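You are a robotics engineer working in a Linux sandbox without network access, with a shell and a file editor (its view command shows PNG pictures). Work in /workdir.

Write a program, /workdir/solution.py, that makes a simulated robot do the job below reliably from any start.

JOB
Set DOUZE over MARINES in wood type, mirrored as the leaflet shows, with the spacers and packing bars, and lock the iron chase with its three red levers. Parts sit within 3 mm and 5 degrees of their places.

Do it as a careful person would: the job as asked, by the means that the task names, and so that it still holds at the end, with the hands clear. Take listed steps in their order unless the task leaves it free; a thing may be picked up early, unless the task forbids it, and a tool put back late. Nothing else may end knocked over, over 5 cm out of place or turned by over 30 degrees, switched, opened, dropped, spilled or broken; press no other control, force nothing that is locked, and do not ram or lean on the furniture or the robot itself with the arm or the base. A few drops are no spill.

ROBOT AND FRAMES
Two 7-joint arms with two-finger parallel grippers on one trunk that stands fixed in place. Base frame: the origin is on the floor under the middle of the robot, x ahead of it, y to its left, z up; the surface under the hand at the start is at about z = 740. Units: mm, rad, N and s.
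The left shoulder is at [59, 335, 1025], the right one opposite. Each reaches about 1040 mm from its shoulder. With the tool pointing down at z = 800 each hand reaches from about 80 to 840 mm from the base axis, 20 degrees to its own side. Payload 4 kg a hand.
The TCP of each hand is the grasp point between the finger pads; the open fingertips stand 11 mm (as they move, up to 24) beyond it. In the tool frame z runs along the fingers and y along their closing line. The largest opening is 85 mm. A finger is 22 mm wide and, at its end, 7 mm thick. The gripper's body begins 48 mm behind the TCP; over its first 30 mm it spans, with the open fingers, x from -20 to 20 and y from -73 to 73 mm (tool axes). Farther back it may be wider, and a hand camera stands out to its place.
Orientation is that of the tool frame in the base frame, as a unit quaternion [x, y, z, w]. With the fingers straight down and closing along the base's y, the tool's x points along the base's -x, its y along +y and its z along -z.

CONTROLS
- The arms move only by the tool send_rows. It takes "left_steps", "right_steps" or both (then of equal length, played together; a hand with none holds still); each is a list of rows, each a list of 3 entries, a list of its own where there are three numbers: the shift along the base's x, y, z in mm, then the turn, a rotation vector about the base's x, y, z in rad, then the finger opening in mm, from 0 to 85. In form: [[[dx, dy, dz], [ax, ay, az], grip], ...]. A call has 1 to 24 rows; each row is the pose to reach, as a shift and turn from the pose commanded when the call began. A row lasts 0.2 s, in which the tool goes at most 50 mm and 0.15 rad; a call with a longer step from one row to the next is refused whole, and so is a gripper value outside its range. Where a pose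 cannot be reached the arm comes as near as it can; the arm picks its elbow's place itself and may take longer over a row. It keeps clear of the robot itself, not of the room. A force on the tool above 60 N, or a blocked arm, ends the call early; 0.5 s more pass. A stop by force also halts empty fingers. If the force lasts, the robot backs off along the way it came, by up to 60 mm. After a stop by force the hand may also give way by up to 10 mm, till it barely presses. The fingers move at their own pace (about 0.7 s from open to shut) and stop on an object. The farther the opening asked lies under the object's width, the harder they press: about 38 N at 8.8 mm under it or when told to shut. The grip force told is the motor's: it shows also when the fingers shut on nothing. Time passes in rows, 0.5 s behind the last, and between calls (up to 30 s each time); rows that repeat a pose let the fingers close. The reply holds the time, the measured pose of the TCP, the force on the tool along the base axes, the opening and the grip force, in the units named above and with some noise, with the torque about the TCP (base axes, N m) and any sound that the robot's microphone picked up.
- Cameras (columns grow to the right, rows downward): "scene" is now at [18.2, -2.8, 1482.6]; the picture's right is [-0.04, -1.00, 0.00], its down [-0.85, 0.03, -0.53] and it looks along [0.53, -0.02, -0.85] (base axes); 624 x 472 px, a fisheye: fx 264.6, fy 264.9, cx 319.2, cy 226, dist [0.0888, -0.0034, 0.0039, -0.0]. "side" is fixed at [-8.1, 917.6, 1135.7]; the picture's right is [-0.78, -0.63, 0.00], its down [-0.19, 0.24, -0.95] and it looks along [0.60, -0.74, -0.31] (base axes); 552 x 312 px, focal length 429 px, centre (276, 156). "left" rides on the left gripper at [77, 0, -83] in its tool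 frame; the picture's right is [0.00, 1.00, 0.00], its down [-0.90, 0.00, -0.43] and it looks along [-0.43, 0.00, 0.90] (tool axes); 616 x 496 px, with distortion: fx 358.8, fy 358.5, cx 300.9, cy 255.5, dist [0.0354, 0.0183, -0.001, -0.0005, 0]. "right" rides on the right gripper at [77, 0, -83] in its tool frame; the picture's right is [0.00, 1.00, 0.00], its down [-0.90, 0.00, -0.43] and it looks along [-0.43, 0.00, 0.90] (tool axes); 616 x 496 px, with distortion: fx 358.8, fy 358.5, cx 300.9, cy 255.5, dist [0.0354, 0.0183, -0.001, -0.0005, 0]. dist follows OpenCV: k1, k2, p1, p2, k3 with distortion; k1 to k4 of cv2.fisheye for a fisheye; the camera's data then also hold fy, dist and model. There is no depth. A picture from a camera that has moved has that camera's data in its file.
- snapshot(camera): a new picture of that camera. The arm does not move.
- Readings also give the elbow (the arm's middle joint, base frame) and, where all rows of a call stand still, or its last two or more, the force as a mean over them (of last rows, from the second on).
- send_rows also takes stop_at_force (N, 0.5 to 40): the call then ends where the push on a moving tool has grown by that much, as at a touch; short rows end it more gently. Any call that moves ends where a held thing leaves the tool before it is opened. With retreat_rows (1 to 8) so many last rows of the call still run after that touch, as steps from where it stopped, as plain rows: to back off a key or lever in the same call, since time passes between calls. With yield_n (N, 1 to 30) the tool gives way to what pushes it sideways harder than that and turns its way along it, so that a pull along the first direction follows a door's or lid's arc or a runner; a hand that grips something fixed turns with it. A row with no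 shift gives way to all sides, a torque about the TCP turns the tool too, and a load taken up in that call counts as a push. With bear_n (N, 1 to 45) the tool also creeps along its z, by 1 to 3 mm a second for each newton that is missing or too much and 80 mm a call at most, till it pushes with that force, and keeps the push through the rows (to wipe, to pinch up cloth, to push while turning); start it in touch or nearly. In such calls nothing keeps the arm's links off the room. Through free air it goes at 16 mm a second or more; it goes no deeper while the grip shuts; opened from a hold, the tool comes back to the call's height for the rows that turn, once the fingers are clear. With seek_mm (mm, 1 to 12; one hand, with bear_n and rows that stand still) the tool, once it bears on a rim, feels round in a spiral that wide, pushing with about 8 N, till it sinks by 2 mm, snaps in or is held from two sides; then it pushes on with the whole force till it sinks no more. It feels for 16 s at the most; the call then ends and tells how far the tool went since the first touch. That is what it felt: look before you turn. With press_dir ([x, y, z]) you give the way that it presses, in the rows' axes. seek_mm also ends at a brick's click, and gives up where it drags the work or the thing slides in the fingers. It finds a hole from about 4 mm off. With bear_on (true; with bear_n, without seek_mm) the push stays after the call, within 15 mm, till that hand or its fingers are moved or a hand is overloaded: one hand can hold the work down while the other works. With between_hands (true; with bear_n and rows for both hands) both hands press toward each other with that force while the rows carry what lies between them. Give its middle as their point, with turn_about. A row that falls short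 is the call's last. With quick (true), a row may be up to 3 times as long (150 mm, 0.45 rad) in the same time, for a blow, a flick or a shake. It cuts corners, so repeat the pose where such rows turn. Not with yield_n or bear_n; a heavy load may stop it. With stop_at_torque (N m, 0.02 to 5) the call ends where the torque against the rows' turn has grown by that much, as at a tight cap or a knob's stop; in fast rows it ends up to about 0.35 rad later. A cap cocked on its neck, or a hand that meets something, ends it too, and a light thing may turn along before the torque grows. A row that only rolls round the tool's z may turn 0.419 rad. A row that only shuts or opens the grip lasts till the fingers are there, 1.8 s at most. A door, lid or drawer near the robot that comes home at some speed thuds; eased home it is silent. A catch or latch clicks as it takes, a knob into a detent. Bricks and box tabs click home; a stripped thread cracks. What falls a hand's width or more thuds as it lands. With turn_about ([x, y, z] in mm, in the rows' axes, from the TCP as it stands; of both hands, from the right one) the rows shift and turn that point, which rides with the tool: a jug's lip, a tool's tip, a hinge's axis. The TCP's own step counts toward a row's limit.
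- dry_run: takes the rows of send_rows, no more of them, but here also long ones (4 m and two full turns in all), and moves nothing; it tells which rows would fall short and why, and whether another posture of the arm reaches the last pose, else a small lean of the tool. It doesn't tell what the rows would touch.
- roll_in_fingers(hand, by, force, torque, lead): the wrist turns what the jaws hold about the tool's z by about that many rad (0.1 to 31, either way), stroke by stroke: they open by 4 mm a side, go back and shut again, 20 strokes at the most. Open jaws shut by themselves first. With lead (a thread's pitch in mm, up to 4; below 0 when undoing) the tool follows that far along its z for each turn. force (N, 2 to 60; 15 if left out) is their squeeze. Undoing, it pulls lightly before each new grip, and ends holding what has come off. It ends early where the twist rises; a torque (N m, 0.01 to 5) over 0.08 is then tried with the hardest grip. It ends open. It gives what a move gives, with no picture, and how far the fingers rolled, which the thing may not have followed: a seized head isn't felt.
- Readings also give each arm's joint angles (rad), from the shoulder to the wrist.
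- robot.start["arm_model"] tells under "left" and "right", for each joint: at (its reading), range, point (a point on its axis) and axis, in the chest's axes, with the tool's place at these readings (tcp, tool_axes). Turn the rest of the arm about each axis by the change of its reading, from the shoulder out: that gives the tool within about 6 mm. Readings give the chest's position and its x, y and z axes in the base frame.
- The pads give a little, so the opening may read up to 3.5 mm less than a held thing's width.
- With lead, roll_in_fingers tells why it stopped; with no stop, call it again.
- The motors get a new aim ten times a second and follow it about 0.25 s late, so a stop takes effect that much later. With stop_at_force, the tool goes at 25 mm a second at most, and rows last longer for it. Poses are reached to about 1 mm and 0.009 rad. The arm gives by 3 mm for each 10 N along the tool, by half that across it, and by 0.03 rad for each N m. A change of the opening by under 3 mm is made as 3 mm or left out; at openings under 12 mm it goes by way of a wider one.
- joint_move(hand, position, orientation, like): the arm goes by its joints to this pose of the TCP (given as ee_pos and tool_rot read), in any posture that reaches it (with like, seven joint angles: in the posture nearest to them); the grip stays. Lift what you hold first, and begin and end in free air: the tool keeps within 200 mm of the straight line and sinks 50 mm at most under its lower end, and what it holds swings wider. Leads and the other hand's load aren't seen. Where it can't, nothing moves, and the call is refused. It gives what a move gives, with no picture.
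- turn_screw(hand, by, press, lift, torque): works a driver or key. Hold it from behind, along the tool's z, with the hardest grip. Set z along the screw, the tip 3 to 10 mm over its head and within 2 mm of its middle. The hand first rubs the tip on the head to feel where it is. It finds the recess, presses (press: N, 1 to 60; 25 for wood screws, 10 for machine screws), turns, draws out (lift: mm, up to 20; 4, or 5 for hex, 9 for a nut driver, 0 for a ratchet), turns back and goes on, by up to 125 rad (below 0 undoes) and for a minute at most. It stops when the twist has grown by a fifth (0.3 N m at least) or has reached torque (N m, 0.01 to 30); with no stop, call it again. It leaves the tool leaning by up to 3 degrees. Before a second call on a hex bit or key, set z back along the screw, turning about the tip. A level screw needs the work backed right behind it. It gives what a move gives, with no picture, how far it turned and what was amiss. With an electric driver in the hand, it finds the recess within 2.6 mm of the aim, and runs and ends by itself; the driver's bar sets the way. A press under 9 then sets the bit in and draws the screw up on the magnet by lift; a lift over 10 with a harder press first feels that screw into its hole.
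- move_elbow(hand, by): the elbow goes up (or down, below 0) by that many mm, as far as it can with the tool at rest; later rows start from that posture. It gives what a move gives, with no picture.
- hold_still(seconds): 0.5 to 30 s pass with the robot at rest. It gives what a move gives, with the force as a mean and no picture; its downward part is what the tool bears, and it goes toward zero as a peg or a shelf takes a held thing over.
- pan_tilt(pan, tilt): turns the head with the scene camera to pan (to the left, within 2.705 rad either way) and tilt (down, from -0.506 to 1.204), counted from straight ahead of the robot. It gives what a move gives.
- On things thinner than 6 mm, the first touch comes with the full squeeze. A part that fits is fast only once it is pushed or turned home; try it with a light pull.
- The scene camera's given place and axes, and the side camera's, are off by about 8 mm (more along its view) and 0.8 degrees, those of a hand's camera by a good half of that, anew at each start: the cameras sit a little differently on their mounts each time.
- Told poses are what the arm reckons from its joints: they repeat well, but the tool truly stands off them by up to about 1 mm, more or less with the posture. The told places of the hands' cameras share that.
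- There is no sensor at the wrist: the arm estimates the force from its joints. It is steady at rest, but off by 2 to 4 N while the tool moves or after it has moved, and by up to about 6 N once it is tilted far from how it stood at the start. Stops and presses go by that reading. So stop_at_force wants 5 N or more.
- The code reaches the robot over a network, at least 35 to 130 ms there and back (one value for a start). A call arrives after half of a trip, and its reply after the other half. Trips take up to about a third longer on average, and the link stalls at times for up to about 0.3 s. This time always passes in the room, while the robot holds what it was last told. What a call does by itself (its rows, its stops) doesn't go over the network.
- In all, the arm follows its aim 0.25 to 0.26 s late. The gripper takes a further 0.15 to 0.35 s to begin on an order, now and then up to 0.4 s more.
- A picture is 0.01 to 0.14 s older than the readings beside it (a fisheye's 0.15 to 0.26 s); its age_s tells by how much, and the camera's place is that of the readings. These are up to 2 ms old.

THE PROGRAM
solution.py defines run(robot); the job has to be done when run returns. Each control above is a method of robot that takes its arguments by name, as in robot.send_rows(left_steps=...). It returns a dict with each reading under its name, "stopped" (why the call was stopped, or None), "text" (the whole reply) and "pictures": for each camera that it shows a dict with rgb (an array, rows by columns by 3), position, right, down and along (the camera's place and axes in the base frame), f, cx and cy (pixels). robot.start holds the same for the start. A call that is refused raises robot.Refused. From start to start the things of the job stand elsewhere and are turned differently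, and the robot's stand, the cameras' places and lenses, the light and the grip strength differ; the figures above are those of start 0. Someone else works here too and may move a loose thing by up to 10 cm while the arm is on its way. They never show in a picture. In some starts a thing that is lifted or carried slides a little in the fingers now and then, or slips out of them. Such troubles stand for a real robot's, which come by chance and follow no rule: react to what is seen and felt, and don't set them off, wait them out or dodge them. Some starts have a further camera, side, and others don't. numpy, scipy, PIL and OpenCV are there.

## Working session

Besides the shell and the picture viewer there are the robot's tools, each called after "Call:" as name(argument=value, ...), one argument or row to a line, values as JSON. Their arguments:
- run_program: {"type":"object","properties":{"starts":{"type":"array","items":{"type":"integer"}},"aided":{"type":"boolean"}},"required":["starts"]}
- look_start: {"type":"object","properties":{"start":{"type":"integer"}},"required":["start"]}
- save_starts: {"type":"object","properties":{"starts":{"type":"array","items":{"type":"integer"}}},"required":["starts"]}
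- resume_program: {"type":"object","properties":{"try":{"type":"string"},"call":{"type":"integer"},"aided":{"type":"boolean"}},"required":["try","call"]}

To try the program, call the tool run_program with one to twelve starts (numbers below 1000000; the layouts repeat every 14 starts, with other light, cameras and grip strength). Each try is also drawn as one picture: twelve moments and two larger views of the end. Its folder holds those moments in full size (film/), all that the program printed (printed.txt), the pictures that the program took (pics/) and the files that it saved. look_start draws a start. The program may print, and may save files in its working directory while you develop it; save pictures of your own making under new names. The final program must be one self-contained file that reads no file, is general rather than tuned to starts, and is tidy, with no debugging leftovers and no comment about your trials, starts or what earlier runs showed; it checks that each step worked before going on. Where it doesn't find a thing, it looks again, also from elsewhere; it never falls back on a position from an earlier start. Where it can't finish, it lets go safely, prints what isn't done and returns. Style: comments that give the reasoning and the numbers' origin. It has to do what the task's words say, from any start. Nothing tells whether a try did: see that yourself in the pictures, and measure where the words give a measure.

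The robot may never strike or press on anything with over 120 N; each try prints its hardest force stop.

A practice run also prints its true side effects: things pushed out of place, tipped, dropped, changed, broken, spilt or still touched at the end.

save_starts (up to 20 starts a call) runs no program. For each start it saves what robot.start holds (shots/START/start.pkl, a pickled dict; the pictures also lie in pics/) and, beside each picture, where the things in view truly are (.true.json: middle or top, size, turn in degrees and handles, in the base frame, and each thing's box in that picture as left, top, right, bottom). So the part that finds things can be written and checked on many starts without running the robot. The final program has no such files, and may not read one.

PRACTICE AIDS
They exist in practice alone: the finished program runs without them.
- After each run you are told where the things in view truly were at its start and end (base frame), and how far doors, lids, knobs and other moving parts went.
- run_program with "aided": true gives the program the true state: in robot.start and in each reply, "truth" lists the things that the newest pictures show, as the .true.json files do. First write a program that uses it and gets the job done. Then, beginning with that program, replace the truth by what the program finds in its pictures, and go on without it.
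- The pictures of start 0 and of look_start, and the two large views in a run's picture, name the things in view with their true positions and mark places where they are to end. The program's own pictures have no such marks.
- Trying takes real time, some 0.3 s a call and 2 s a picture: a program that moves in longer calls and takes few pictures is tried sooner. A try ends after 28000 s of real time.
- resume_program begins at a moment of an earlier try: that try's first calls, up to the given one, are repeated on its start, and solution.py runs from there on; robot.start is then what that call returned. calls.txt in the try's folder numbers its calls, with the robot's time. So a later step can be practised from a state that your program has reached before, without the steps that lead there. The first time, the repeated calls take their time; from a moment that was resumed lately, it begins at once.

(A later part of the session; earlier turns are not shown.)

```bash
cd /workdir && cat src/h_plan.py
```

```text
# ------------------------------------------------------------------- the forme

# The leaflet's order: line by line from the far rail, each from the right rail on,
# and last the short bar against the ends of the lines.
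LINES = (("spacer", *"DOUZE", "spacer"), ("strip",), tuple("MARINES"), ("long bar",))
NEEDED = {"short bar", *itertools.chain(*LINES)}
HALF_TURN = turn(z=np.pi)


@dataclass(frozen=True)
class Slot:
    kind: str
    u: float
    v: float

    def pose(self, chase, du=0.0, dv=0.0):
        return chase.pose @ shift(self.u + du, self.v + dv, SIZES[self.kind][2] / 2)

    def error(self, chase, part):
        """How far a part lies from this slot, along u and v, and how far it is turned."""
        local = inverse(self.pose(chase)) @ part.pose
        twist = yaw_of(local)
        return local[:2, 3], wrap(twist) if len(senses(self.kind)) == 1 else wrap(2 * twist) / 2

    def within_pushing(self, chase, part):
        """Whether a part lies on the stone so that pushes can bring it into this slot."""
        error, twist = self.error(chase, part)
        return (part.upright and abs(part.bottom - chase.pose[2, 3]) < 3 and abs(twist) < 0.3
                and error.min() > -3 and error.min() < 16 and error.max() < 45)

    def slack(self):
        """How far off it may be left, along u and v. The cams close up the bars' last 6 mm."""
        return np.array({"short bar": (5.5, 2.0), "long bar": (2.0, 5.5)}.get(self.kind, (2.0, 2.0)))

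    def ways(self):
        """How the part can be set down with room for the fingers: the axis they close
        along (0 for u), where they grip along the other, how far short of the slot
        (du, dv) it lands, and a cost. A finger needs 13 mm, 2.5 to let go and some to spare."""
        if self.kind == "strip":
            return [(1, grip, (6, 22), abs(grip) / 100) for grip in (0, 25, -25, 50, -50)]
        # The cams leave no room beside the bars, so each is held by the end that
        # sticks out past the type, and then pushed in lengthwise.
        if self.kind == "long bar":
            return [(1, 85, (21, 3), 0)]
        if self.kind == "short bar":
            return [(0, 36, (3, 33), 0)]
        sideways = [(0, 0, (21, 7), 0.15), (0, 5, (21, 7), 0.3), (0, 5, (19, 8), 0.4)]
        if self.v < 36:
            return [(1, 2, (7, 21), 0), *sideways, (0, 3, (21, 13), 0.6)]
        # In the second line the cams leave no room to push from the near side, save
        # for R and S if they land beyond the levers' tips.
        return sideways + [(1, 2, (17, 19), 1.5), (0, 3, (21, 13), 0.6)] * (self.kind in ("R", "S"))


def forme():
    slots, v = [], 0
    for line in LINES:
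        u = 0
        for kind in line:
            width, depth, _ = SIZES[kind]
            slots.append(Slot(kind, u + width / 2, v + depth / 2))
            u += width
        v += depth
    width, depth, _ = SIZES["short bar"]
    return slots + [Slot("short bar", u + width / 2, depth / 2)]


SLOTS = forme()


def senses(kind):
    """The turns that leave a part looking the same."""
    return [np.eye(4)] if kind in GLYPHS and kind not in "INO" else [np.eye(4), HALF_TURN]


# -------------------------------------------------------- planning a hand's work

LIFT = 62.0             # over the table: clear of the levers and of letters on the stone (43 mm)
HOVER = 87.0            # over a grasp: from here the hand's camera shows the part
RELEASE = 5.0           # the fingers open by this much to let go
TIP_HEIGHT = 3.0        # over the floor; the arm's height is known to about 1 mm
LEANS = np.radians((0, 10, -10, 20, -20, 30, -30, 40, -40))
STEEP_LEANS = np.radians((0, 12, -12, 24, -24, 35, -35, 45, -45, 55, -55))
SKEW = np.radians(25)   # by so much the shutting pads may have to turn a part
UP = np.array([0.0, 0.0, 1.0])


@dataclass
class Transfer:
    """One pick and place."""
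    arm: Arm
    part: Box
    pick: np.ndarray        # the hand's pose as it grips
    hold: np.ndarray        # the part's pose in the tool frame from then on
    width: float            # of the part between the fingers
    cost: float
    slant: float = 0.0      # how much wider it may seem to pads that do not lie flat on it
    opening: float = None   # of the fingers on the way in
    place: np.ndarray = None
    release: float = None   # the opening to let go
    sidle: tuple = (0, 0, 0)    # the way it is slid over the stone before that
    onward: object = None   # the other hand's transfer, if the place is in the air

    @property
    def landed(self):
        return self.part.at(self.place @ self.hold)

    @property
    def holds(self):
        """Whether the part is between the fingers; the pads may give by 3.5 mm."""
        return -3.5 < self.arm.gap - self.width < 2 + self.slant


def grasp(part, closing, along, lean, cant=0.0):
    """The hand's pose to take a part across a level direction, off its middle by some
    way. A lean about that direction keeps the pads flat on the part; a cant to the
    side does not."""
    width = width_along(part, closing)
    fingers, closing = apply(turn(*np.cross(UP, closing) * cant) @ turn(*closing * lean), [-UP, closing])
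    pose = np.eye(4)
    pose[:3, :3] = np.stack([np.cross(closing, fingers), closing, fingers], 1)
    tip = TIP_HEIGHT + PAD_WIDTH / 2 * abs(pose[2, 0]) + (width / 2 + 14) * abs(closing[2])
    held = (tip + min(part.height, 20)) / 2       # the middle of what the pads cover
    point = np.r_[part.centre[:2], part.bottom + held] + along
    pose[:3, 3] = point + fingers * ((tip - held) / fingers[2] - tip_reach(width))
    return pose


def width_along(part, direction):
    return float(np.abs(direction @ part.pose[:3, :3]) @ part.size)


def hand_room(bench, pose, gap, floor, without=None):
    """The hand's least distance from the things that stand above a floor."""
    points = apply(pose, hand_points(round(gap)))
    if points[:, 2].min() < floor + 1:
        return -1.0
    return clearance(points, bench.obstacles(floor, without))


def part_room(bench, part, without):
    return clearance(part.surface(), bench.obstacles(part.bottom, without))


def awkwardness(arm, pose):
    """A cost for leaning, for crossing to the other side, for the last bit of reach, and
    for being like a pose that has brought this arm trouble."""
    radius, bearing, _, _, *lean = arm.posture(pose)
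    return (2 * np.hypot(*lean) + 0.5 * max(-arm.sign * bearing, 0) + max(radius - 660, 0) / 200
            + arm.misgivings(pose))


def fit_fingers(bench, transfer):
    """Choose the opening that leaves the fingers most room between the part and its
    neighbours. Tells whether that is enough; being tight adds to the cost."""
    rooms = []
    for spare in (14, 10, 7):       # both fingers' distance from the part, together
        opening = min(transfer.width + transfer.slant + spare, OPEN)
        rooms.append((hand_room(bench, transfer.pick, opening, bench.floor_under(transfer.part.centre)),
                      opening))
        if not -3 < rooms[-1][0] < spare / 2 - 2:
            break
    room, transfer.opening = max(rooms)
    transfer.cost += 0.3 * max(5 - room, 0)
    return room > 1.5


def best_transfer(bench, options, also=lambda transfer: True):
    """The cheapest transfer that keeps clear at both ends."""
    best = None
    for option in sorted(options, key=lambda option: option.cost):
        if best and option.cost >= best.cost:
            break
        if option.opening or fit_fingers(bench, option):
            part, floor = option.part, bench.floor_under(option.landed.centre)
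            room = min(part_room(bench, option.landed, part),
                       hand_room(bench, option.place, option.release, floor, part))
            option.cost += 0.4 * max(4 - room, 0)
            if (room > 1.5 and (not best or option.cost < best.cost)
                    and hand_room(bench, shift(*option.sidle) @ option.place, option.release, floor, part) > 1.5
                    and also(option)):
                best = option
    return best


def plan_setting(bench, arms, part, slot):
    """A transfer that lands an upright part in the chase, ready to be pushed into its slot."""
    chase, options = bench.chase, []
    for axis, grip, short, cost in slot.ways():
        landed, width = part.at(slot.pose(chase, *short)), part.size[axis]
        if part_room(bench, landed, part) < 1.5:
            continue
        # A short way is slid on the side where no finger is; the last 2.5 mm by feel.
        sidle = -chase.pose[:3, 1 - axis] * (short[1 - axis] - 2.5) * (short[1 - axis] < 10)
        for flip, lean, sense in itertools.product((1, -1), LEANS, senses(part.kind)):
            place = grasp(landed, flip * chase.pose[:3, axis], grip * chase.pose[:3, 1 - axis], lean)
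            hold = inverse(place) @ landed.pose
            pick = part.pose @ sense @ inverse(hold)
            # A hand that already hovers there has had its close look.
            options += [Transfer(arm, part, pick, hold, width,
                                 cost + awkwardness(arm, pick) + awkwardness(arm, place) / 2
                                 + min(apart(raised(pick, HOVER), arm.pose), 30) / 100,
                                 place=place, release=width + RELEASE, sidle=sidle)
                        for arm in arms if arm.reaches(pick, place, raised(pick, HOVER), raised(place, LIFT))]
    return best_transfer(bench, options)


def grips(bench, arms, part, dearest=np.inf):
    """The ways to take a part where it lies, the easy ones first. Where it is far out or
    hemmed in, the hand leans far over, or comes canted or askew and squares the part up
    as it shuts."""
    ways = []
    for axis, flip in itertools.product(range(3), (1, -1)):
        width = part.size[axis]
        if abs(part.pose[2, axis]) < 0.5 and width < OPEN - 5:
            closing = flip * part.pose[:3, axis]
            end = np.cross(UP, closing) * max(width_along(part, np.cross(UP, closing)) / 2 - 6, 7)
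            # Canted more, the higher pad would get under 4 mm of the part, or the part
            # would be let go at over two thirds of the angle at which it topples.
            most = min(np.arcsin(max(min(part.height, 20) - TIP_HEIGHT - 4, 0) / (width + 14)),
                       np.arctan2(width, part.height) * 2 / 3)
            ways += [(2 * abs(lean) + 2 * abs(cant) + 4 * abs(skew) + 0.5 * abs(share),
                      closing, width, end * share, lean, most * cant, skew)
                     for lean, cant, skew, share in itertools.product(
                         STEEP_LEANS, (0, 0.6, -0.6, 1, -1), (0, SKEW, -SKEW), (0, 0.5, -0.5, 1, -1))]
    for cost, closing, width, along, lean, cant, skew in sorted(ways, key=lambda way: way[0]):
        if cost > dearest:
            return
        square, spin = grasp(part, closing, along, lean, cant), about(part.centre + along, turn(z=skew))
        pick = spin @ square
        slant = (width + PAD_WIDTH * abs(np.sin(skew))) / np.cos(skew) - width + 12 * abs(np.sin(cant))
        for arm in arms:
            if arm.reaches(pick, raised(pick, HOVER)):
                grip = Transfer(arm, part, pick, inverse(square) @ part.pose, width,
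                                cost + awkwardness(arm, pick) - 2 * abs(lean), slant)
                if fit_fingers(bench, grip) and not (
                        skew and part_room(bench, part.at(spin @ part.pose), part) < 1):
                    yield grip


def free_spots(bench, part):
    """Places on the table before the chase with the most room round them, nearest first."""
    things = [box for box in bench.things(part) if box.kind != "rail"]
    middle = bench.chase.middle - STONE_HEIGHT * UP
    spots = middle + np.array(list(itertools.product(range(-290, -59, 23), range(-400, 401, 25), [0])))
    room = np.min([box.distance(spots + 10 * UP) for box in things], axis=0)
    wanted = max(part.size) / 2 + 60
    order = np.argsort(np.maximum(wanted - room, 0) + np.linalg.norm(spots - part.centre, axis=1) / 40
                       + np.maximum(400 - spots[:, 0], 0) / 3)
    chosen = []
    for spot in spots[order]:
        if all(np.linalg.norm(spot - other) > 90 for other in chosen + [part.centre]):
            chosen.append(spot)
            if len(chosen) == 4:
                break
    return chosen


def landings(grip, spots, roll=np.eye(4)):
    """The transfers that set a gripped part down on these spots, after a roll."""
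    arm, hold = grip.arm, grip.hold
    hand = roll @ grip.pick
    if (hand @ hold)[2, 2] < -0.5 and grip.part.kind not in GLYPHS:
        hold = hold @ turn(x=np.pi)         # a plain part has no upside
    resting = grip.part.at(hand @ hold)
    for (rank, spot), yaw in itertools.product(enumerate(spots), np.radians(np.arange(0, 360, 45))):
        place = shift(*spot + UP * resting.height / 2) @ turn(z=yaw) @ shift(*-resting.centre) @ hand
        if arm.reaches(place, raised(place, LIFT)):
            yield replace(grip, hold=hold, place=place, release=grip.opening,
                          cost=grip.cost + awkwardness(arm, place) / 2 + 0.15 * rank)


def first_fit(bench, offers, also=lambda transfer: True):
    """The best transfer from the first few offers that hold any; each offer is a grip's
    landings."""
    offers = filter(None, map(list, offers))
    for _ in range(8):
        if best := best_transfer(bench, itertools.chain(*itertools.islice(offers, 6)), also):
            return best
    return None


def plan_shifting(bench, arms, part, also=lambda transfer: True):
    """A transfer to a free spot of the table, for a part that is hemmed in or far out."""
    spots = free_spots(bench, part)
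    return first_fit(bench, (landings(grip, spots) for grip in grips(bench, arms, part)), also)


def plan_rolling(bench, arms, part):
    """A transfer that gives a fallen part a quarter turn toward upright: it is taken with
    the hand leaning far to one side and set down with the hand leaning to the other."""
    def offers():
        for grip, way in itertools.product(grips(bench, arms, part, 2.5), (1, -1)):
            roll = turn(*grip.pick[:3, 1] * way * np.pi / 2)
            up = (roll @ part.pose)[2, 2]
            if (not grip.slant and (roll @ grip.pick)[2, 2] < -0.5
                    and (up if part.kind in GLYPHS else abs(up)) > part.pose[2, 2] + 0.5):
                yield landings(grip, spots, roll)
    spots = free_spots(bench, part)
    return first_fit(bench, offers())


MEETING = shift(450, 0, TABLE_Z + 190)      # in easy reach of both hands


def plan_handover(bench, arms, part):
    """A long bar that lies flat cannot be gripped from end to end and rolled. So one hand
    holds it up, canted by 45 degrees, and the other takes it canted the other way."""
    spots = free_spots(bench, part)
    for give, flip, closing in itertools.product(grips(bench, arms, part, 0.3), (0, np.pi), (1, -1)):
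        taker = next(arm for arm in arms if arm is not give.arm)
        cant = turn(x=-give.arm.sign * np.pi / 4)
        place = MEETING @ cant @ turn(z=flip) @ DOWN
        bar = part.at(place @ give.hold)
        level = about(bar.centre, cant)
        end = np.copysign(65, bar.centre[0] - place[0, 3])
        pick = inverse(level) @ raised(grasp(bar.at(level @ bar.pose), closing * np.array([0, 1.0, 0]),
                                             np.array([end, 0, 0]), 0), 2)
        if (abs((pick - place)[0, 3]) > 90 and give.arm.reaches(place, place @ shift(z=-60))
                and taker.reaches(pick, pick @ shift(z=-60))):
            take = Transfer(taker, part, pick, inverse(pick) @ bar.pose, min(part.size), 0,
                            opening=min(part.size) + 24)
            if onward := best_transfer(bench, landings(take, spots, cant)):
                return replace(give, place=place, release=give.width + 24, onward=onward)
    return None


def plan_advancing(bench, arms, part, slot):
    """A transfer from where a part lies that gets the job further."""
    if part.upright:
        return plan_setting(bench, arms, part, slot)
    return (plan_handover if max(part.size) > OPEN else plan_rolling)(bench, arms, part)


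def plan_fetching(bench, arms, parts, slot):
    """The next transfer that brings one of these parts nearer to its slot. If none can go
    on from where it lies, one goes to a better place, or a neighbour makes room."""
    def staging(bench, part):
        verdicts = {}       # many grips lead to the same landing

        def leads_on(option):
            key = tuple(np.round(option.landed.pose, 1).flat)
            if key not in verdicts:
                verdicts[key] = bool(plan_advancing(bench.without(part), arms, option.landed, slot))
            return verdicts[key]
        return plan_shifting(bench, arms, part, leads_on)
    direct = [transfer for part in parts if (transfer := plan_advancing(bench, arms, part, slot))]
    if direct:
        return min(direct, key=lambda transfer: transfer.cost)
    for part in parts:
        if transfer := staging(bench, part):
            return transfer
    for part, other in itertools.product(parts, bench.loose):
        if other is not part and other.kind in NEEDED and clearance(part.surface(), [other]) < 30:
            if staging(bench.without(other), part) and (transfer := plan_shifting(bench, arms, other)):
                return transfer
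    raise Setback(f"no way to take the {slot.kind}")


@dataclass
class Push:
    arm: Arm
    start: np.ndarray
    direction: np.ndarray
    distance: float         # from the start until the part is where it is wanted


RUN_UP = 4.0


def plan_push(bench, arms, part, direction, distance):
    """A push with the flat side of the shut fingertips, low and on the middle of the face
    if there is room, else from above the rails and cams."""
    across, floor = np.cross(UP, direction), part.bottom
    face = np.r_[part.centre[:2], floor] - direction * width_along(part, direction) / 2
    pads = np.vstack([box.surface(3.0) for box in finger_boxes(SHUT) if box.kind == "pad"])
    options = []
    for flip, ahead, aside in itertools.product((0, np.pi), np.radians((0, 8, 16, 24)),
                                                np.radians((0, 10, -10))):
        pose = turn(x=aside, y=-ahead) @ turn(z=np.arctan2(*direction[1::-1]) + flip) @ DOWN
        if pose[:3, 2] @ direction < -0.03:      # a trailing tip would push at the top edge
            continue
        points = apply(pose, pads)
        end_face = points[pads[:, 2] == pads[:, 2].max()]
        edge = end_face[end_face @ direction > (end_face @ direction).max() - 1].mean(0)
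        lead = np.r_[edge[:2], points[:, 2].min()]
        for height, side in itertools.product((2.5, RAIL_HEIGHT + 1.5), (0, 3, -3, 6, -6)):
            # Pushed higher up than its own length, a part would topple.
            if height + edge[2] - lead[2] > min(14.5, 0.8 * width_along(part, direction)):
                continue
            start = shift(*face - RUN_UP * direction + side * across + height * UP - lead) @ pose
            end = shift(*direction * (RUN_UP + distance)) @ start
            options += [(awkwardness(arm, start) + 0.1 * abs(side) + 0.05 * height
                         + np.linalg.norm(start[:3, 3] - arm.pose[:3, 3]).clip(0, 300) / 500
                         + 0.05 * abs(arm.posture(start)[3] - arm.posture(arm.pose)[3]),
                         Push(arm, start, direction, RUN_UP + distance))
                        for arm in arms if arm.reaches(end, raised(start, LIFT))]
    best = (np.inf, None)
    for cost, push in sorted(options, key=lambda option: option[0]):
        if cost >= best[0]:
            break
        # At the end the fingers may well touch the neighbours too.
        room = min(hand_room(bench, shift(*direction * way) @ push.start, SHUT, floor, part)
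                   for way in np.linspace(0, max(push.distance - 4, 0), 4))
        if room > 1.2:
            best = min(best, (cost + 0.4 * max(3.5 - room, 0), push), key=lambda option: option[0])
    return best[1]


LEVER_GRIP = 30.0       # from the pivot; the pads' 14 mm then stay on the lever


def plan_swing(bench, arms, index):
    """An arm, and a function that gives its hand's pose for the lever at any angle."""
    chase, options = bench.chase, []
    pads = np.vstack([box.surface(3.0) for box in finger_boxes(SHUT) if box.kind == "pad"])
    for flip, ahead in itertools.product((0, np.pi), np.radians((0, 7, 14))):
        def pose_at(turned, flip=flip, ahead=ahead):
            frame = chase.lever_frame(index, turned)
            pose = turn(y=-ahead) @ turn(z=yaw_of(frame) + np.pi / 2 + flip) @ DOWN
            points = apply(pose, pads)
            low = points[points[:, 2] < points[:, 2].min() + 8] @ frame[:3, :3]
            lead = [low[:, 0].mean(), low[:, 1].max(), low[:, 2].min()]
            return shift(*apply(frame, np.subtract([LEVER_GRIP, -LEVER_WIDTH / 2, LEVER_TOP - 7.5],
                                                   lead))) @ pose
        path = [pose_at(turned) for turned in np.linspace(-0.3, LEVER_SWING + 0.35, 12)]
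        options += [(max(awkwardness(arm, pose) for pose in path), arm, pose_at) for arm in arms
                    if arm.reaches(*path, raised(path[0], LIFT), raised(path[-1], LIFT))
                    and np.ptp([arm.posture(pose)[3] for pose in path]) < np.pi]
    if not options:
        raise Stuck("a lever is out of reach")
    return min(options, key=lambda option: option[0])[1:]
```

```bash
cd /workdir && cat src/i_job.py | head -c 29000
```

```text
# ---------------------------------------------------------------------- the job

SIGHT = np.array([0.0, -0.2, 1.0]) / np.hypot(0.2, 1.0)     # in the picture, above the fingers
FIELD = (0.65, 0.3)     # how far from there the picture is free, as tangents across and up


class Job:
    def __init__(self, robot):
        self.robot = robot
        self.arms = [Arm(robot, "left"), Arm(robot, "right")]
        self.bench = None
        self.focus = None       # where the part in work was last known to be
        self.stubborn = []      # slots whose parts pushing does not bring home

    # ------------------------------------------------------------ getting about

    def aloft(self, arm, pose):
        """The pose, lifted if need be until hand and load clear all that lies about."""
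        lowest = apply(pose, arm.bulk())[:, 2].min()
        return raised(pose, max(self.bench.table_z + LIFT - lowest, 0))

    def go(self, arm, goal):
        """Straight up, and then over to the goal."""
        start = self.aloft(arm, arm.pose)
        climb = between(arm.pose, start, 12) if start[2, 3] > arm.pose[2, 3] + 2 else []
        arm.follow(climb + arm.route(start, goal, self.bench.things()))

    def park(self, arm):
        """Draw a hand back to its own side, out of the other's way and the head's view."""
        if apart(arm.rest, arm.pose) > 20:
            self.go(arm, arm.rest)

    def travel(self, arm, goal, grip=None):
        for other in self.arms:
            if other is not arm:
                self.park(other)
        if grip is not None:
            # The fingers must not change their opening among the parts.
            if self.aloft(arm, arm.pose)[2, 3] > arm.pose[2, 3] + 18:
                arm.move((self.aloft(arm, arm.pose), 12))
            arm.grip = grip
        self.go(arm, goal)

    def look_at(self, target, distance, arms=None, yaws=None, extent=(), sidestep=0.0):
        """A picture of a spot, and of the points of its extent, from as nearly straight
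        above as a hand can get. A sidestep twists the hand from where it is, for a
        second look from another side and out of the glare."""
        options, points = [], np.vstack([target, *extent])
        for arm in arms or self.arms:
            outward = np.arctan2(*(target - arm.shoulder)[1::-1])
            here = arm.posture(arm.pose)
            sight = arm.camera[:3, :3] @ SIGHT
            for yaw, lean in itertools.product(yaws or np.radians(np.arange(0, 360, 30)),
                                               np.radians((0, 12, 24, 36, 48, -15))):
                pose = turn(z=outward) @ turn(y=-lean) @ turn(z=yaw - outward) @ DOWN
                pose = shift(*target - apply(pose, arm.camera[:3, 3] + distance * sight)) @ pose
                if arm.reaches(pose):
                    there = arm.posture(pose)
                    slant = np.arccos(-pose[2, :3] @ sight)
                    seen = apply(inverse(pose @ arm.camera), points)
                    outside = np.abs(seen[:, :2] / seen[:, 2:] - SIGHT[:2]) > FIELD
                    cost = (3 * max(slant, 0.3) + abs(lean) + 0.5 * abs(there[1]) + 2 * outside.any()
                            + (0.2 + sidestep / 2) * abs(abs(there[3] - here[3]) - sidestep)
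                            + min(np.linalg.norm((pose - arm.pose)[:3, 3]), 300) / 600)
                    options.append((cost, arm, pose))
        for _, arm, pose in sorted(options, key=lambda option: option[0]):
            hand = apply(pose, arm.bulk())
            ray = np.linspace(apply(pose, arm.camera[:3, 3]), target, 12)
            if (hand[:, 2].min() > self.bench.table_z + LIFT - 7
                    and clearance(np.vstack([hand, ray]), self.bench.tall) > 15):
                self.travel(arm, pose)
                return arm.look()
        raise Setback("no hand can look at that spot")

    def look_at_parts(self, *parts, sidestep=0.0):
        corners = np.vstack([part.corners() for part in parts])
        low, high = corners.min(0), corners.max(0)
        return self.look_at((low + high) / 2, 180 + 0.35 * max(np.linalg.norm(high - low) - 60, 0),
                            extent=corners, sidestep=sidestep)

    # ---------------------------------------------------------- finding the way

    def overview(self, pan=0.0, tilt=0.85):
        self.robot.pan_tilt(pan=pan, tilt=tilt)
        self.robot.hold_still(seconds=0.5)      # the head's pictures lag by a quarter second
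        return View(self.robot.snapshot(camera="scene")["pictures"]["scene"])

    def find_fixtures(self):
        """What stands on the table, roughly, with the head's camera. Gives the spots
        that look like wood."""
        for arm in self.arms:
            arm.untangle()
        ahead = shift(680, -100, TABLE_Z + STONE_HEIGHT) @ turn(z=np.pi / 2)
        for pan, tilt in ((0.0, 0.85), (0.25, 0.95), (-0.25, 0.75)):
            view = self.overview(pan, tilt)
            chase, chase_score = Chase.find(view, ahead, (240, 320, 0.6))
            leaflet, leaflet_score = find_leaflet(view, chase)
            note("fixtures", chase.pose[:2, 3], chase_score, leaflet.centre, leaflet_score)
            if min(chase_score, leaflet_score) > 0.45:
                spots, tall = find_patches(view, chase, leaflet)
                self.bench = Bench(chase, [leaflet, *tall])
                return np.reshape(spots, (-1, 3))
        raise Stuck("the chase and the leaflet were not found")

    def gauge(self, arm):
        """Seat a hand's camera and find the chase as this arm reckons it."""
        chase, views = self.bench.chase, []
        arm.grip = SHUT
        # Turning the hand tells the camera's shift from the chase's; looking from both
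        # ends tells the camera's roll from the chase's turn.
        for degrees, distance, u, v in ((0, 280, 114, 64), (30, 220, 0, 110), (75, 230, 230, 110),
                                        (120, 240, 10, 40), (165, 220, 220, 50), (205, 240, 0, 110),
                                        (245, 220, 230, 100), (280, 240, 60, 70)):
            try:
                views.append(self.look_at(apply(chase.pose, [u, v, 0]), distance, [arm],
                                          [arm.sign * np.radians(degrees)]))
            except Setback:
                continue
        if len(views) < 4:
            raise Setback("too few views of the chase")
        found = Chase.find(views[0], chase.pose, (48, 48, 0.12))[0]
        pose = calibrate(views, found.pose)[1]
        pose[2, 3] = self.touch_stone(arm, pose)
        arm.mount, pose, misfit = calibrate(views, pose)
        note(arm.side, len(views), arm.mount[:3, 3], rotation_vector(arm.mount) * 1000, pose[:3, 3],
             np.degrees(yaw_of(pose)), misfit)
        if misfit > 1.0:
            raise Setback("the pictures of the chase do not agree")
        arm.tint = Chase(pose).table_tint(views)
        return pose

    def touch_stone(self, arm, chase_pose):
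        """The height of the stone, by a touch in the empty middle of the chase."""
        for lean, flip in itertools.product(np.radians((0, 8, 16, 24)), (np.pi, 0)):
            pose = turn(y=-lean) @ turn(z=flip) @ DOWN
            tips = apply(pose, hand_points(SHUT))[:, 2].min()
            pose = shift(*apply(chase_pose, [INNER[0] / 2 + 30 * arm.sign, 65, -tips])) @ pose
            if arm.reaches(pose, raised(pose, 50)):
                self.travel(arm, raised(pose, 50), SHUT)
                if not (arm.feel(8, (raised(pose, 4), 4)) or arm.feel(7, (raised(pose, -25), 1))):
                    raise Setback("the stone was not felt")
                return apply(arm.pose, hand_points(SHUT))[:, 2].min()
        raise Stuck("the chase is out of reach")

    def get_bearings(self):
        spots = self.find_fixtures()
        poses = [self.persist(3, self.gauge, arm) for arm in self.arms]
        found = [Chase(pose) for pose in poses]
        chase = Chase(poses[0] @ about([INNER[0] / 2, INNER[1] / 2, 0],
                                       turn(z=wrap(yaw_of(poses[1]) - yaw_of(poses[0])) / 2)))
        for arm, own in zip(self.arms, found):
            arm.offset = chase.middle - own.middle
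        # The head camera's error is much the same round the chase as at it.
        error = shift(*chase.middle - self.bench.chase.middle)
        self.bench = Bench(chase, [box.at(error @ box.pose) for box in self.bench.tall])
        return apply(error, spots)

    # -------------------------------------------------------- finding the parts

    def inspect(self, spot, distance, radius, **options):
        """Look at a spot, if a hand can, and note what lies round it."""
        bench = self.bench
        floor = bench.floor_under(spot)
        try:
            view = self.look_at(np.r_[spot[:2], floor + 10], distance, **options)
        except Setback as why:
            note("inspect", spot, why)
            self.recover()
            return None
        if floor == bench.stone_z:
            bench.observe(view, floor, spot, radius)
        bench.observe(view, bench.table_z, spot, radius)
        return view

    def survey(self, spots, enough=lambda: False):
        """Look at all these spots, from right to left, from near enough to read a letter."""
        spots = spots[np.argsort(spots[:, 1])]
        around = np.array(list(itertools.product((-25, 25), (-25, 25), [0])))
        while len(spots) and not enough():
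            aim = spots[np.linalg.norm(spots - spots[0], axis=1) < 150].mean(0)
            view = self.inspect(aim, 270, 280)
            if view is None or not view.shows(spots[0] + around).all():
                view = self.inspect(spots[0], 240, 280)
            spots = spots[1:]
            if view is not None and len(spots):
                spots = spots[~view.shows(spots[:, None] + around).all(1)
                              | (np.linalg.norm(spots - view.eye, axis=1) > 330)
                              | (view.sample(np.float32(view.outline(self.bench.tall)), spots) > 0)]
        self.clear_up(enough)

    def clear_up(self, enough):
        """Look closer, twice if need be, at whatever was not made out or only from afar."""
        for sidestep in (0.0, 2.0):
            for box in sorted(self.bench.loose, key=lambda box: box.centre[1]):
                if not enough() and box in self.bench.loose and box.seen_from > (
                        0 if box.kind == "wood" else 360):
                    long = max(box.size) > 70 or box.seen_from == np.inf
                    self.inspect(box.centre, 270 if long else 200, 170,
                                 extent=box.corners(), sidestep=sidestep)

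    def search(self, kind):
        """Look for a part: round where it last was, on the stone, and at last all over."""
        bench = self.bench

        def found():
            return any(box.kind == kind for box in bench.loose)
        middle = bench.chase.middle - 10 * UP
        if self.focus is not None:
            self.survey(self.focus[None], found)
            self.survey(self.focus + np.array([[0, -90, 0], [-90, 0, 0], [90, 0, 0], [0, 90, 0]]), found)
        if not found():
            self.inspect(middle, 260, 190)
        grid = middle + np.array(list(itertools.product(range(-360, 361, 90), range(-600, 601, 100), [0])))
        self.survey(np.array([spot for spot in grid if bench.chase.within_work_area(spot) and
                              clearance(spot[None], bench.standing()) > 10]), found)
        if not found():
            raise Stuck(f"the {kind} was not found")

    def refit(self, view, part, least=GOOD_MATCH - 0.04):
        """Where a part lies by this picture, starting from where it should be; or None."""
        found, score = match(view, part, self.bench.clutter(part))
        if part.slot and 0 < score < GOOD_MATCH:
            # Between neighbours few edges show, and a sheen on the wood can mislead the fit.
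            unmoved = Window(view, part, self.bench.clutter(part)).likeness(part.pose)
            found, score = (part, unmoved) if unmoved > score else (found, score)
        if score < 0.93 or not part.slot:
            note("  refit", part.kind, score, (found.centre - part.centre)[:2],
                 np.degrees(wrap(yaw_of(found.pose) - yaw_of(part.pose))))
        return self.bench.swap(part, found) if score > least else None

    def right_way_round(self, view, part):
        """S and Z are nearly the same upside down (Z to 0.3 mm), so it may take more than
        one look until one way fits clearly better."""
        ways, lead = [part, part.at(part.pose @ HALF_TURN)], 0.0
        for looks in range(4):
            if looks:
                view = self.look_at_parts(part, sidestep=1.5)
            scores = [match(view, way, self.bench.clutter(part), (1.5, 0.4))[1] for way in ways]
            lead += scores[0] - scores[1]
            note("  sense", lead * 1000)
            if abs(lead) > 0.005:
                break
        return self.bench.swap(part, ways[int(lead < 0)])

    # ------------------------------------------------------------ moving a part

    def take(self, transfer):
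        """Grip a part. Gives its pose in the tool frame."""
        arm, part, pick = transfer.arm, transfer.part, transfer.pick
        if apart(raised(pick, HOVER), arm.pose) > 10 or arm.grip != transfer.opening:
            self.travel(arm, raised(pick, HOVER), transfer.opening)
        arm.move((raised(pick, 32), 25))
        if arm.feel(9, (raised(pick, 6), 4), (pick, 2)):
            raise Setback("the fingers met something on the way down")
        arm.set_grip(transfer.width - 12)       # 9 mm under the width gives the full grip
        note("  gripped", arm.side, transfer.width, arm.gap, (arm.pose - pick)[:3, 3])
        self.bench.swap(part, None)
        if not transfer.holds:
            arm.set_grip(transfer.opening)
            raise Setback(f"the fingers did not close on the {part.kind}")
        # The pads have centred the part between them and squared it up.
        hold = inverse(arm.pose) @ part.pose
        hold[:3, :3] = (inverse(pick) @ part.pose)[:3, :3]
        hold[1, 3] = 0
        arm.load = apply(hold, box_points(part.size, 12.0))
        return hold

    def lower(self, transfer, place, inward=None):
        """Bring the held part over a place and down until it touches. Tells if it is down.

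        A bar has only 3 mm to either side down there, but over the cams there is more
        room. So it comes in farther out, and nudges the type inward before it goes on."""
        arm, legs = transfer.arm, [(raised(place, 4), 4), (raised(place, -1), 1)]
        if inward is not None:
            legs = [(shift(*inward * way + (CAM_HEIGHT + 2) * UP) @ place, step)
                    for way, step in ((-3, 4), (2, 1), (0, 1))] + legs
        self.travel(arm, self.aloft(arm, legs[0][0]))
        if transfer.holds:
            arm.feel(8, *legs)
        note("  landed", bool(arm.reply["stopped"]), (arm.pose - place)[:3, 3], arm.force, arm.gap)
        if not transfer.holds:
            raise Setback(f"the {transfer.part.kind} slipped out")
        return arm.pose[2, 3] < place[2, 3] + 7

    def let_go(self, transfer, part):
        arm = transfer.arm
        arm.set_grip(transfer.width + RELEASE)
        arm.load = NO_LOAD
        self.bench.swap(None, part)
        self.focus = part.centre
        arm.move((raised(arm.pose, 26), 7))

    def carry(self, transfer, slot=None):
        """Take a part and set it down; if that fails, put it back."""
        arm, landed = transfer.arm, transfer.landed
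        note("  carry", arm.side, "direct" if slot else "shift", transfer.cost, transfer.opening,
             np.degrees(arm.posture(transfer.pick)[3:]), np.degrees(arm.posture(transfer.place)[3:]))
        hold = self.take(transfer)
        bar = slot and "bar" in slot.kind
        inward = -self.bench.chase.pose[:3, slot.slack().argmax()] if bar else None
        try:
            if not self.lower(transfer, landed.pose @ inverse(hold), inward):
                raise Setback("something lies where the part should go")
            if np.any(transfer.sidle):
                self.sidle(arm, landed.at(arm.pose @ hold), slot)
        except Setback:
            self.focus = (arm.pose @ hold)[:3, 3]
            if transfer.holds:
                self.lower(transfer, transfer.pick)
                self.let_go(transfer, transfer.part)
            raise
        self.let_go(transfer, landed.at(shift(*(arm.pose @ hold - landed.pose)[:2, 3]) @ landed.pose))

    def sidle(self, arm, part, slot):
        """Slide the held part over the stone until it touches what it is to lie against,
        on the side where no finger is in the way."""
        chase = self.bench.chase
        axis = int(abs(arm.pose[:3, 1] @ chase.pose[:3, 0]) > 0.7)
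        way, direction = slot.error(chase, part)[0][axis], -chase.pose[:3, axis]
        start = raised(arm.pose, 0.5)
        stopped = arm.feel(7, (shift(*direction * (way + 1.5)) @ start, 1.2))
        note("  sidled", way, stopped, (arm.pose - start)[:3, 3] @ direction, arm.force)
        # Let go under pressure, the part would spring away.
        arm.move((shift(*direction * -1.8) @ arm.pose, 1))

    def plan_fetching(self, parts, slot):
        """The next transfer that brings one of these parts nearer to its slot, and the slot
        if it gets there: else it goes to a better place, or a neighbour makes room."""
        bench, arms = self.bench, self.arms
        direct = [transfer for part in parts if (transfer := plan_setting(bench, arms, part, slot))]
        if direct:
            return min(direct, key=lambda transfer: transfer.cost), slot

        def staging(bench, part):
            return plan_shifting(bench, arms, part, lambda option: plan_setting(
                bench.without(part), arms, option.landed, slot))
        for part in parts:
            if transfer := staging(bench, part):
                return transfer, None
        for part, other in itertools.product(parts, bench.loose):
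            if other is not part and other.kind in NEEDED and clearance(part.surface(), [other]) < 30:
                freed = bench.without(other)
                if plan_setting(freed, arms, part, slot) or staging(freed, part):
                    if transfer := plan_shifting(bench, arms, other):
                        return transfer, None
        raise Setback(f"no way to take the {slot.kind}")

    def fetch(self, parts, slot):
        """Plan a transfer, check it by a close look just before, and carry it out."""
        transfer = self.plan_fetching(parts, slot)[0]
        arm, part = transfer.arm, transfer.part
        self.focus = part.centre
        self.travel(arm, raised(transfer.pick, HOVER), transfer.opening)
        view = arm.look()
        if Window(view, part).share_shown() < 0.9:
            view = self.look_at_parts(part)
        self.bench.observe(view, self.bench.floor_under(part.centre), part.centre, 110)
        seen = next((box for box in self.bench.loose if box.kind == part.kind and overlap(box, part)), None)
        if not seen or not (checked := self.refit(view, seen)):
            self.bench.swap(seen, None)
            raise Setback(f"the {part.kind} is not where it was")
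        if part.kind in ("S", "Z"):
            checked = self.right_way_round(view, checked)
        if part.kind == slot.kind:
            parts = [checked]
        else:
            parts = [box for box in self.bench.loose if box.kind == slot.kind]
        self.carry(*self.plan_fetching(parts, slot))

    def push(self, part, direction, distance, overshoot):
        push = plan_push(self.bench, self.arms, part, direction, distance)
        if not push:
            return False
        arm, self.focus = push.arm, part.centre
        self.travel(arm, raised(push.start, LIFT - STONE_HEIGHT), SHUT)
        if arm.feel(9, (raised(push.start, 5), 4), (push.start, 2)):
            raise Setback("the fingers met something on the way down")
        stopped = arm.feel(10, (shift(*direction * max(push.distance - 4, 1)) @ push.start, 3),
                           (shift(*direction * (push.distance + overshoot)) @ push.start, 1))
        gone = (arm.pose - push.start)[:3, 3] @ direction
        note("  push", arm.side, direction[:2], distance, stopped, gone - push.distance, arm.force,
             np.degrees(arm.posture(push.start)[3:]))
        # Take the pressure off slowly and wholly before the fingers rise.
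        back = shift(*-direction * (RUN_UP + 1)) @ arm.pose
        arm.move((back, 1.3), (back, 1), (raised(back, 26), 9))
        self.bench.swap(part, part.at(shift(*direction * min(gone - RUN_UP, distance)) @ part.pose))
        return True

    def measure(self, slots):
        """Look at the parts in these slots and note where they lie. Glare can spoil one
        picture, so a part counts as gone only after a second one from another side."""
        # Last set comes first: it is the likeliest to lie off, and it hides its neighbours.
        unseen = sorted((part for part in self.bench.parts if part.slot in slots),
                        key=lambda part: -SLOTS.index(part.slot))
        for sidestep in (0.0, 2.0):
            view = self.look_at_parts(*unseen, sidestep=sidestep)
            unseen = [part for part in unseen if not self.refit(view, part, 0.86 if len(slots) == 1 else 0.75)]
            if not unseen:
                return [part for part in self.bench.parts if part.slot in slots]
        for part in unseen:
            self.bench.swap(part, None)
            self.focus = part.centre
        raise Setback(f"the {unseen[0].kind} is not where it was set")

    def close_up(self, slots):
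        """Look and push by turns until the parts in these slots sit home. A push on the
        outermost part closes up those behind it too."""
        bench, chase = self.bench, self.bench.chase
        for pushes in range(5 + len(slots) // 3):
            faults = []
            for part in self.measure(slots):
                error, twist = part.slot.error(chase, part)
                # The measure is good to about 0.8 mm; after three pushes that is conceded.
                excess = (error + abs(twist) * np.divide(part.size[1::-1], 2) - part.slot.slack()
                          - 0.8 * (pushes >= 3))
                if len(slots) == 1 or excess.max() > 0: note("  off", part.kind, error, np.degrees(twist))
                faults += [(excess[axis], part, axis, error) for axis in (0, 1) if excess[axis] > 0]
            faults.sort(key=lambda fault: -fault[0])
            # Pressed home while still far off the other way, a part would pivot on a corner.
            if not any(self.push(part, -chase.pose[:3, axis], max(error[axis], 0),
                                 2.0 if error[1 - axis] < 6 else -1.0) for _, part, axis, error in faults):
                break
        # Where no finger gets in, the bars and the cams will close up a few mm more.
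        self.stubborn = stubborn = [part.slot for excess, part, _, _ in faults if excess > 4]
        bench.parts = [replace(part, slot=None) if part.slot in stubborn else
                       part.at(part.slot.pose(chase)) if part.slot in slots else part for part in bench.parts]
        if stubborn:
            self.focus = stubborn[0].pose(chase)[:3, 3]
            raise Setback(f"the {stubborn[0].kind} does not go home")

    def set_part(self, slot):
        """One step toward filling a slot."""
        bench = self.bench
        if not any(box.kind == slot.kind for box in bench.loose):
            self.search(slot.kind)
        parts = [box for box in bench.loose if box.kind == slot.kind]
        for part in parts:
            if slot.within_pushing(bench.chase, part) and slot not in self.stubborn:
                bench.swap(part, replace(part, slot=slot))
                return self.close_up([slot])
        self.stubborn = []
        return self.fetch(parts, slot)

    def open_slots(self):
        return [slot for slot in SLOTS if all(part.slot != slot for part in self.bench.parts)]

    def compose(self):
        """Fill the slots in their order. The whole forme is checked before each bar goes
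        into its narrow place, after any setback, and at the end."""
        setbacks, steps, checked = Counter(), Counter(), None
        while True:
            missing = self.open_slots()
            slot = missing[0] if missing else None
            steps[slot] += 1
            if setbacks[slot] > 6 or steps[slot] > 25:
                raise Stuck(f"the {slot.kind if slot else 'forme'} cannot be brought home")
            try:
                if checked != len(missing) < len(SLOTS) and (not slot or "bar" in slot.kind or setbacks[slot]):
                    self.close_up(SLOTS)
                    checked = len(missing)
                elif slot:
                    if steps[slot] == 1: note("==", SLOTS.index(slot), slot.kind, max(a.reply["time_s"] for a in self.arms))
                    self.set_part(slot)
                else:
                    return
            except Setback as why:
                note("SETBACK", why)
                setbacks[slot] += 1
                checked = None
                self.recover()
                self.inspect(self.focus, 250, 200)
                show(self.bench.loose)

    # ------------------------------------------------------------------ locking

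    def swing(self, index):
        """Push a lever round with the shut fingertips until it goes no further."""
        chase = self.bench.chase
        arm, pose_at = plan_swing(self.bench, self.arms, index)
        pivot = inverse(chase.lever_frame(index, 0))

        def arc(start, end):
            return [pose_at(angle) for angle in np.linspace(start, end, int(abs(end - start) / 0.09) + 2)[1:]]

        def reached():
            here, there = (complex(*apply(pivot, pose[:3, 3])[:2]) for pose in (arm.pose, pose_at(aim)))
            return aim + np.angle(here / there)
        aim = chase.turned[index] - 0.2         # 6 mm short of the lever
        self.travel(arm, raised(pose_at(aim), 35), SHUT)
        if arm.feel(9, (pose_at(aim), 3)):
            raise Setback("the fingers met something on the way down")
        # The arm gives by a degree for each 1.5 N, so it is aimed past the stop bit by bit.
        for goal in LEVER_SWING + np.radians((-6, 2, 8, 14, 20, 26)):
            before = reached()
            stop = arm.play(arc(aim, goal), pose_at(aim), stop_at_force=40)
            aim = goal
            note("  lever", index, arm.side, np.degrees(goal), np.degrees(reached()), arm.force, stop)
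            if stop:
                aim = reached()
            if stop or np.linalg.norm(arm.force) > 42 or (
                    reached() > LEVER_SWING - 0.1 and reached() - before < np.radians(1.6)):
                break
        arm.play(arc(aim, reached() - 0.2), pose_at(aim))

    def read_levers(self):
        chase = self.bench.chase
        levers = [chase.lever(index, turned) for index in range(len(LEVERS)) for turned in (0, 1, 2)]
        view = self.look_at_parts(*levers)
        readings = [chase.read_lever(view, index) for index in range(len(LEVERS))]
        note("  levers", [(round(np.degrees(a), 1), round(r, 2)) for a, r in readings])
        chase.turned = [angle for angle, _ in readings]

    def lock(self):
        chase = self.bench.chase
        self.read_levers()
        for index in range(len(LEVERS)):
            for _ in range(4):
                if chase.turned[index] > LEVER_SWING - np.radians(5):
                    break
                try:
                    self.swing(index)
                except Setback as why:
                    note("SETBACK", why)
                    self.recover()
                self.read_levers()
        self.proof(self.look_at_parts(*[part for part in self.bench.parts if part.slot]))

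    def proof(self, view):
        chase = self.bench.chase
        out = []
        for part in [part for part in self.bench.parts if part.slot]:
            found, score = match(view, part, self.bench.clutter(part))
            error, twist = part.slot.error(chase, found)
            out.append(f"{part.kind[:5]} {score:.2f} {error[0]:.1f} {error[1]:.1f} {np.degrees(twist):.1f}")
        note("    proof", " | ".join(out))

    # --------------------------------------------------------------- after trouble

    def recover(self):
        """Get both hands empty and up, in a posture that can be planned from."""
        for arm in self.arms:
            if len(arm.load) and arm.gap > arm.grip + 3:
                arm.feel(8, (raised(arm.pose, self.bench.table_z - arm.pose[2, 3]), 3))
                arm.set_grip(arm.gap + RELEASE)
            arm.load = NO_LOAD
            arm.play(between(arm.pose, self.aloft(arm, arm.pose), 8))
            if arm.tangled:
                arm.untangle()

    def persist(self, tries, step, *arguments):
        for attempt in range(tries):
```

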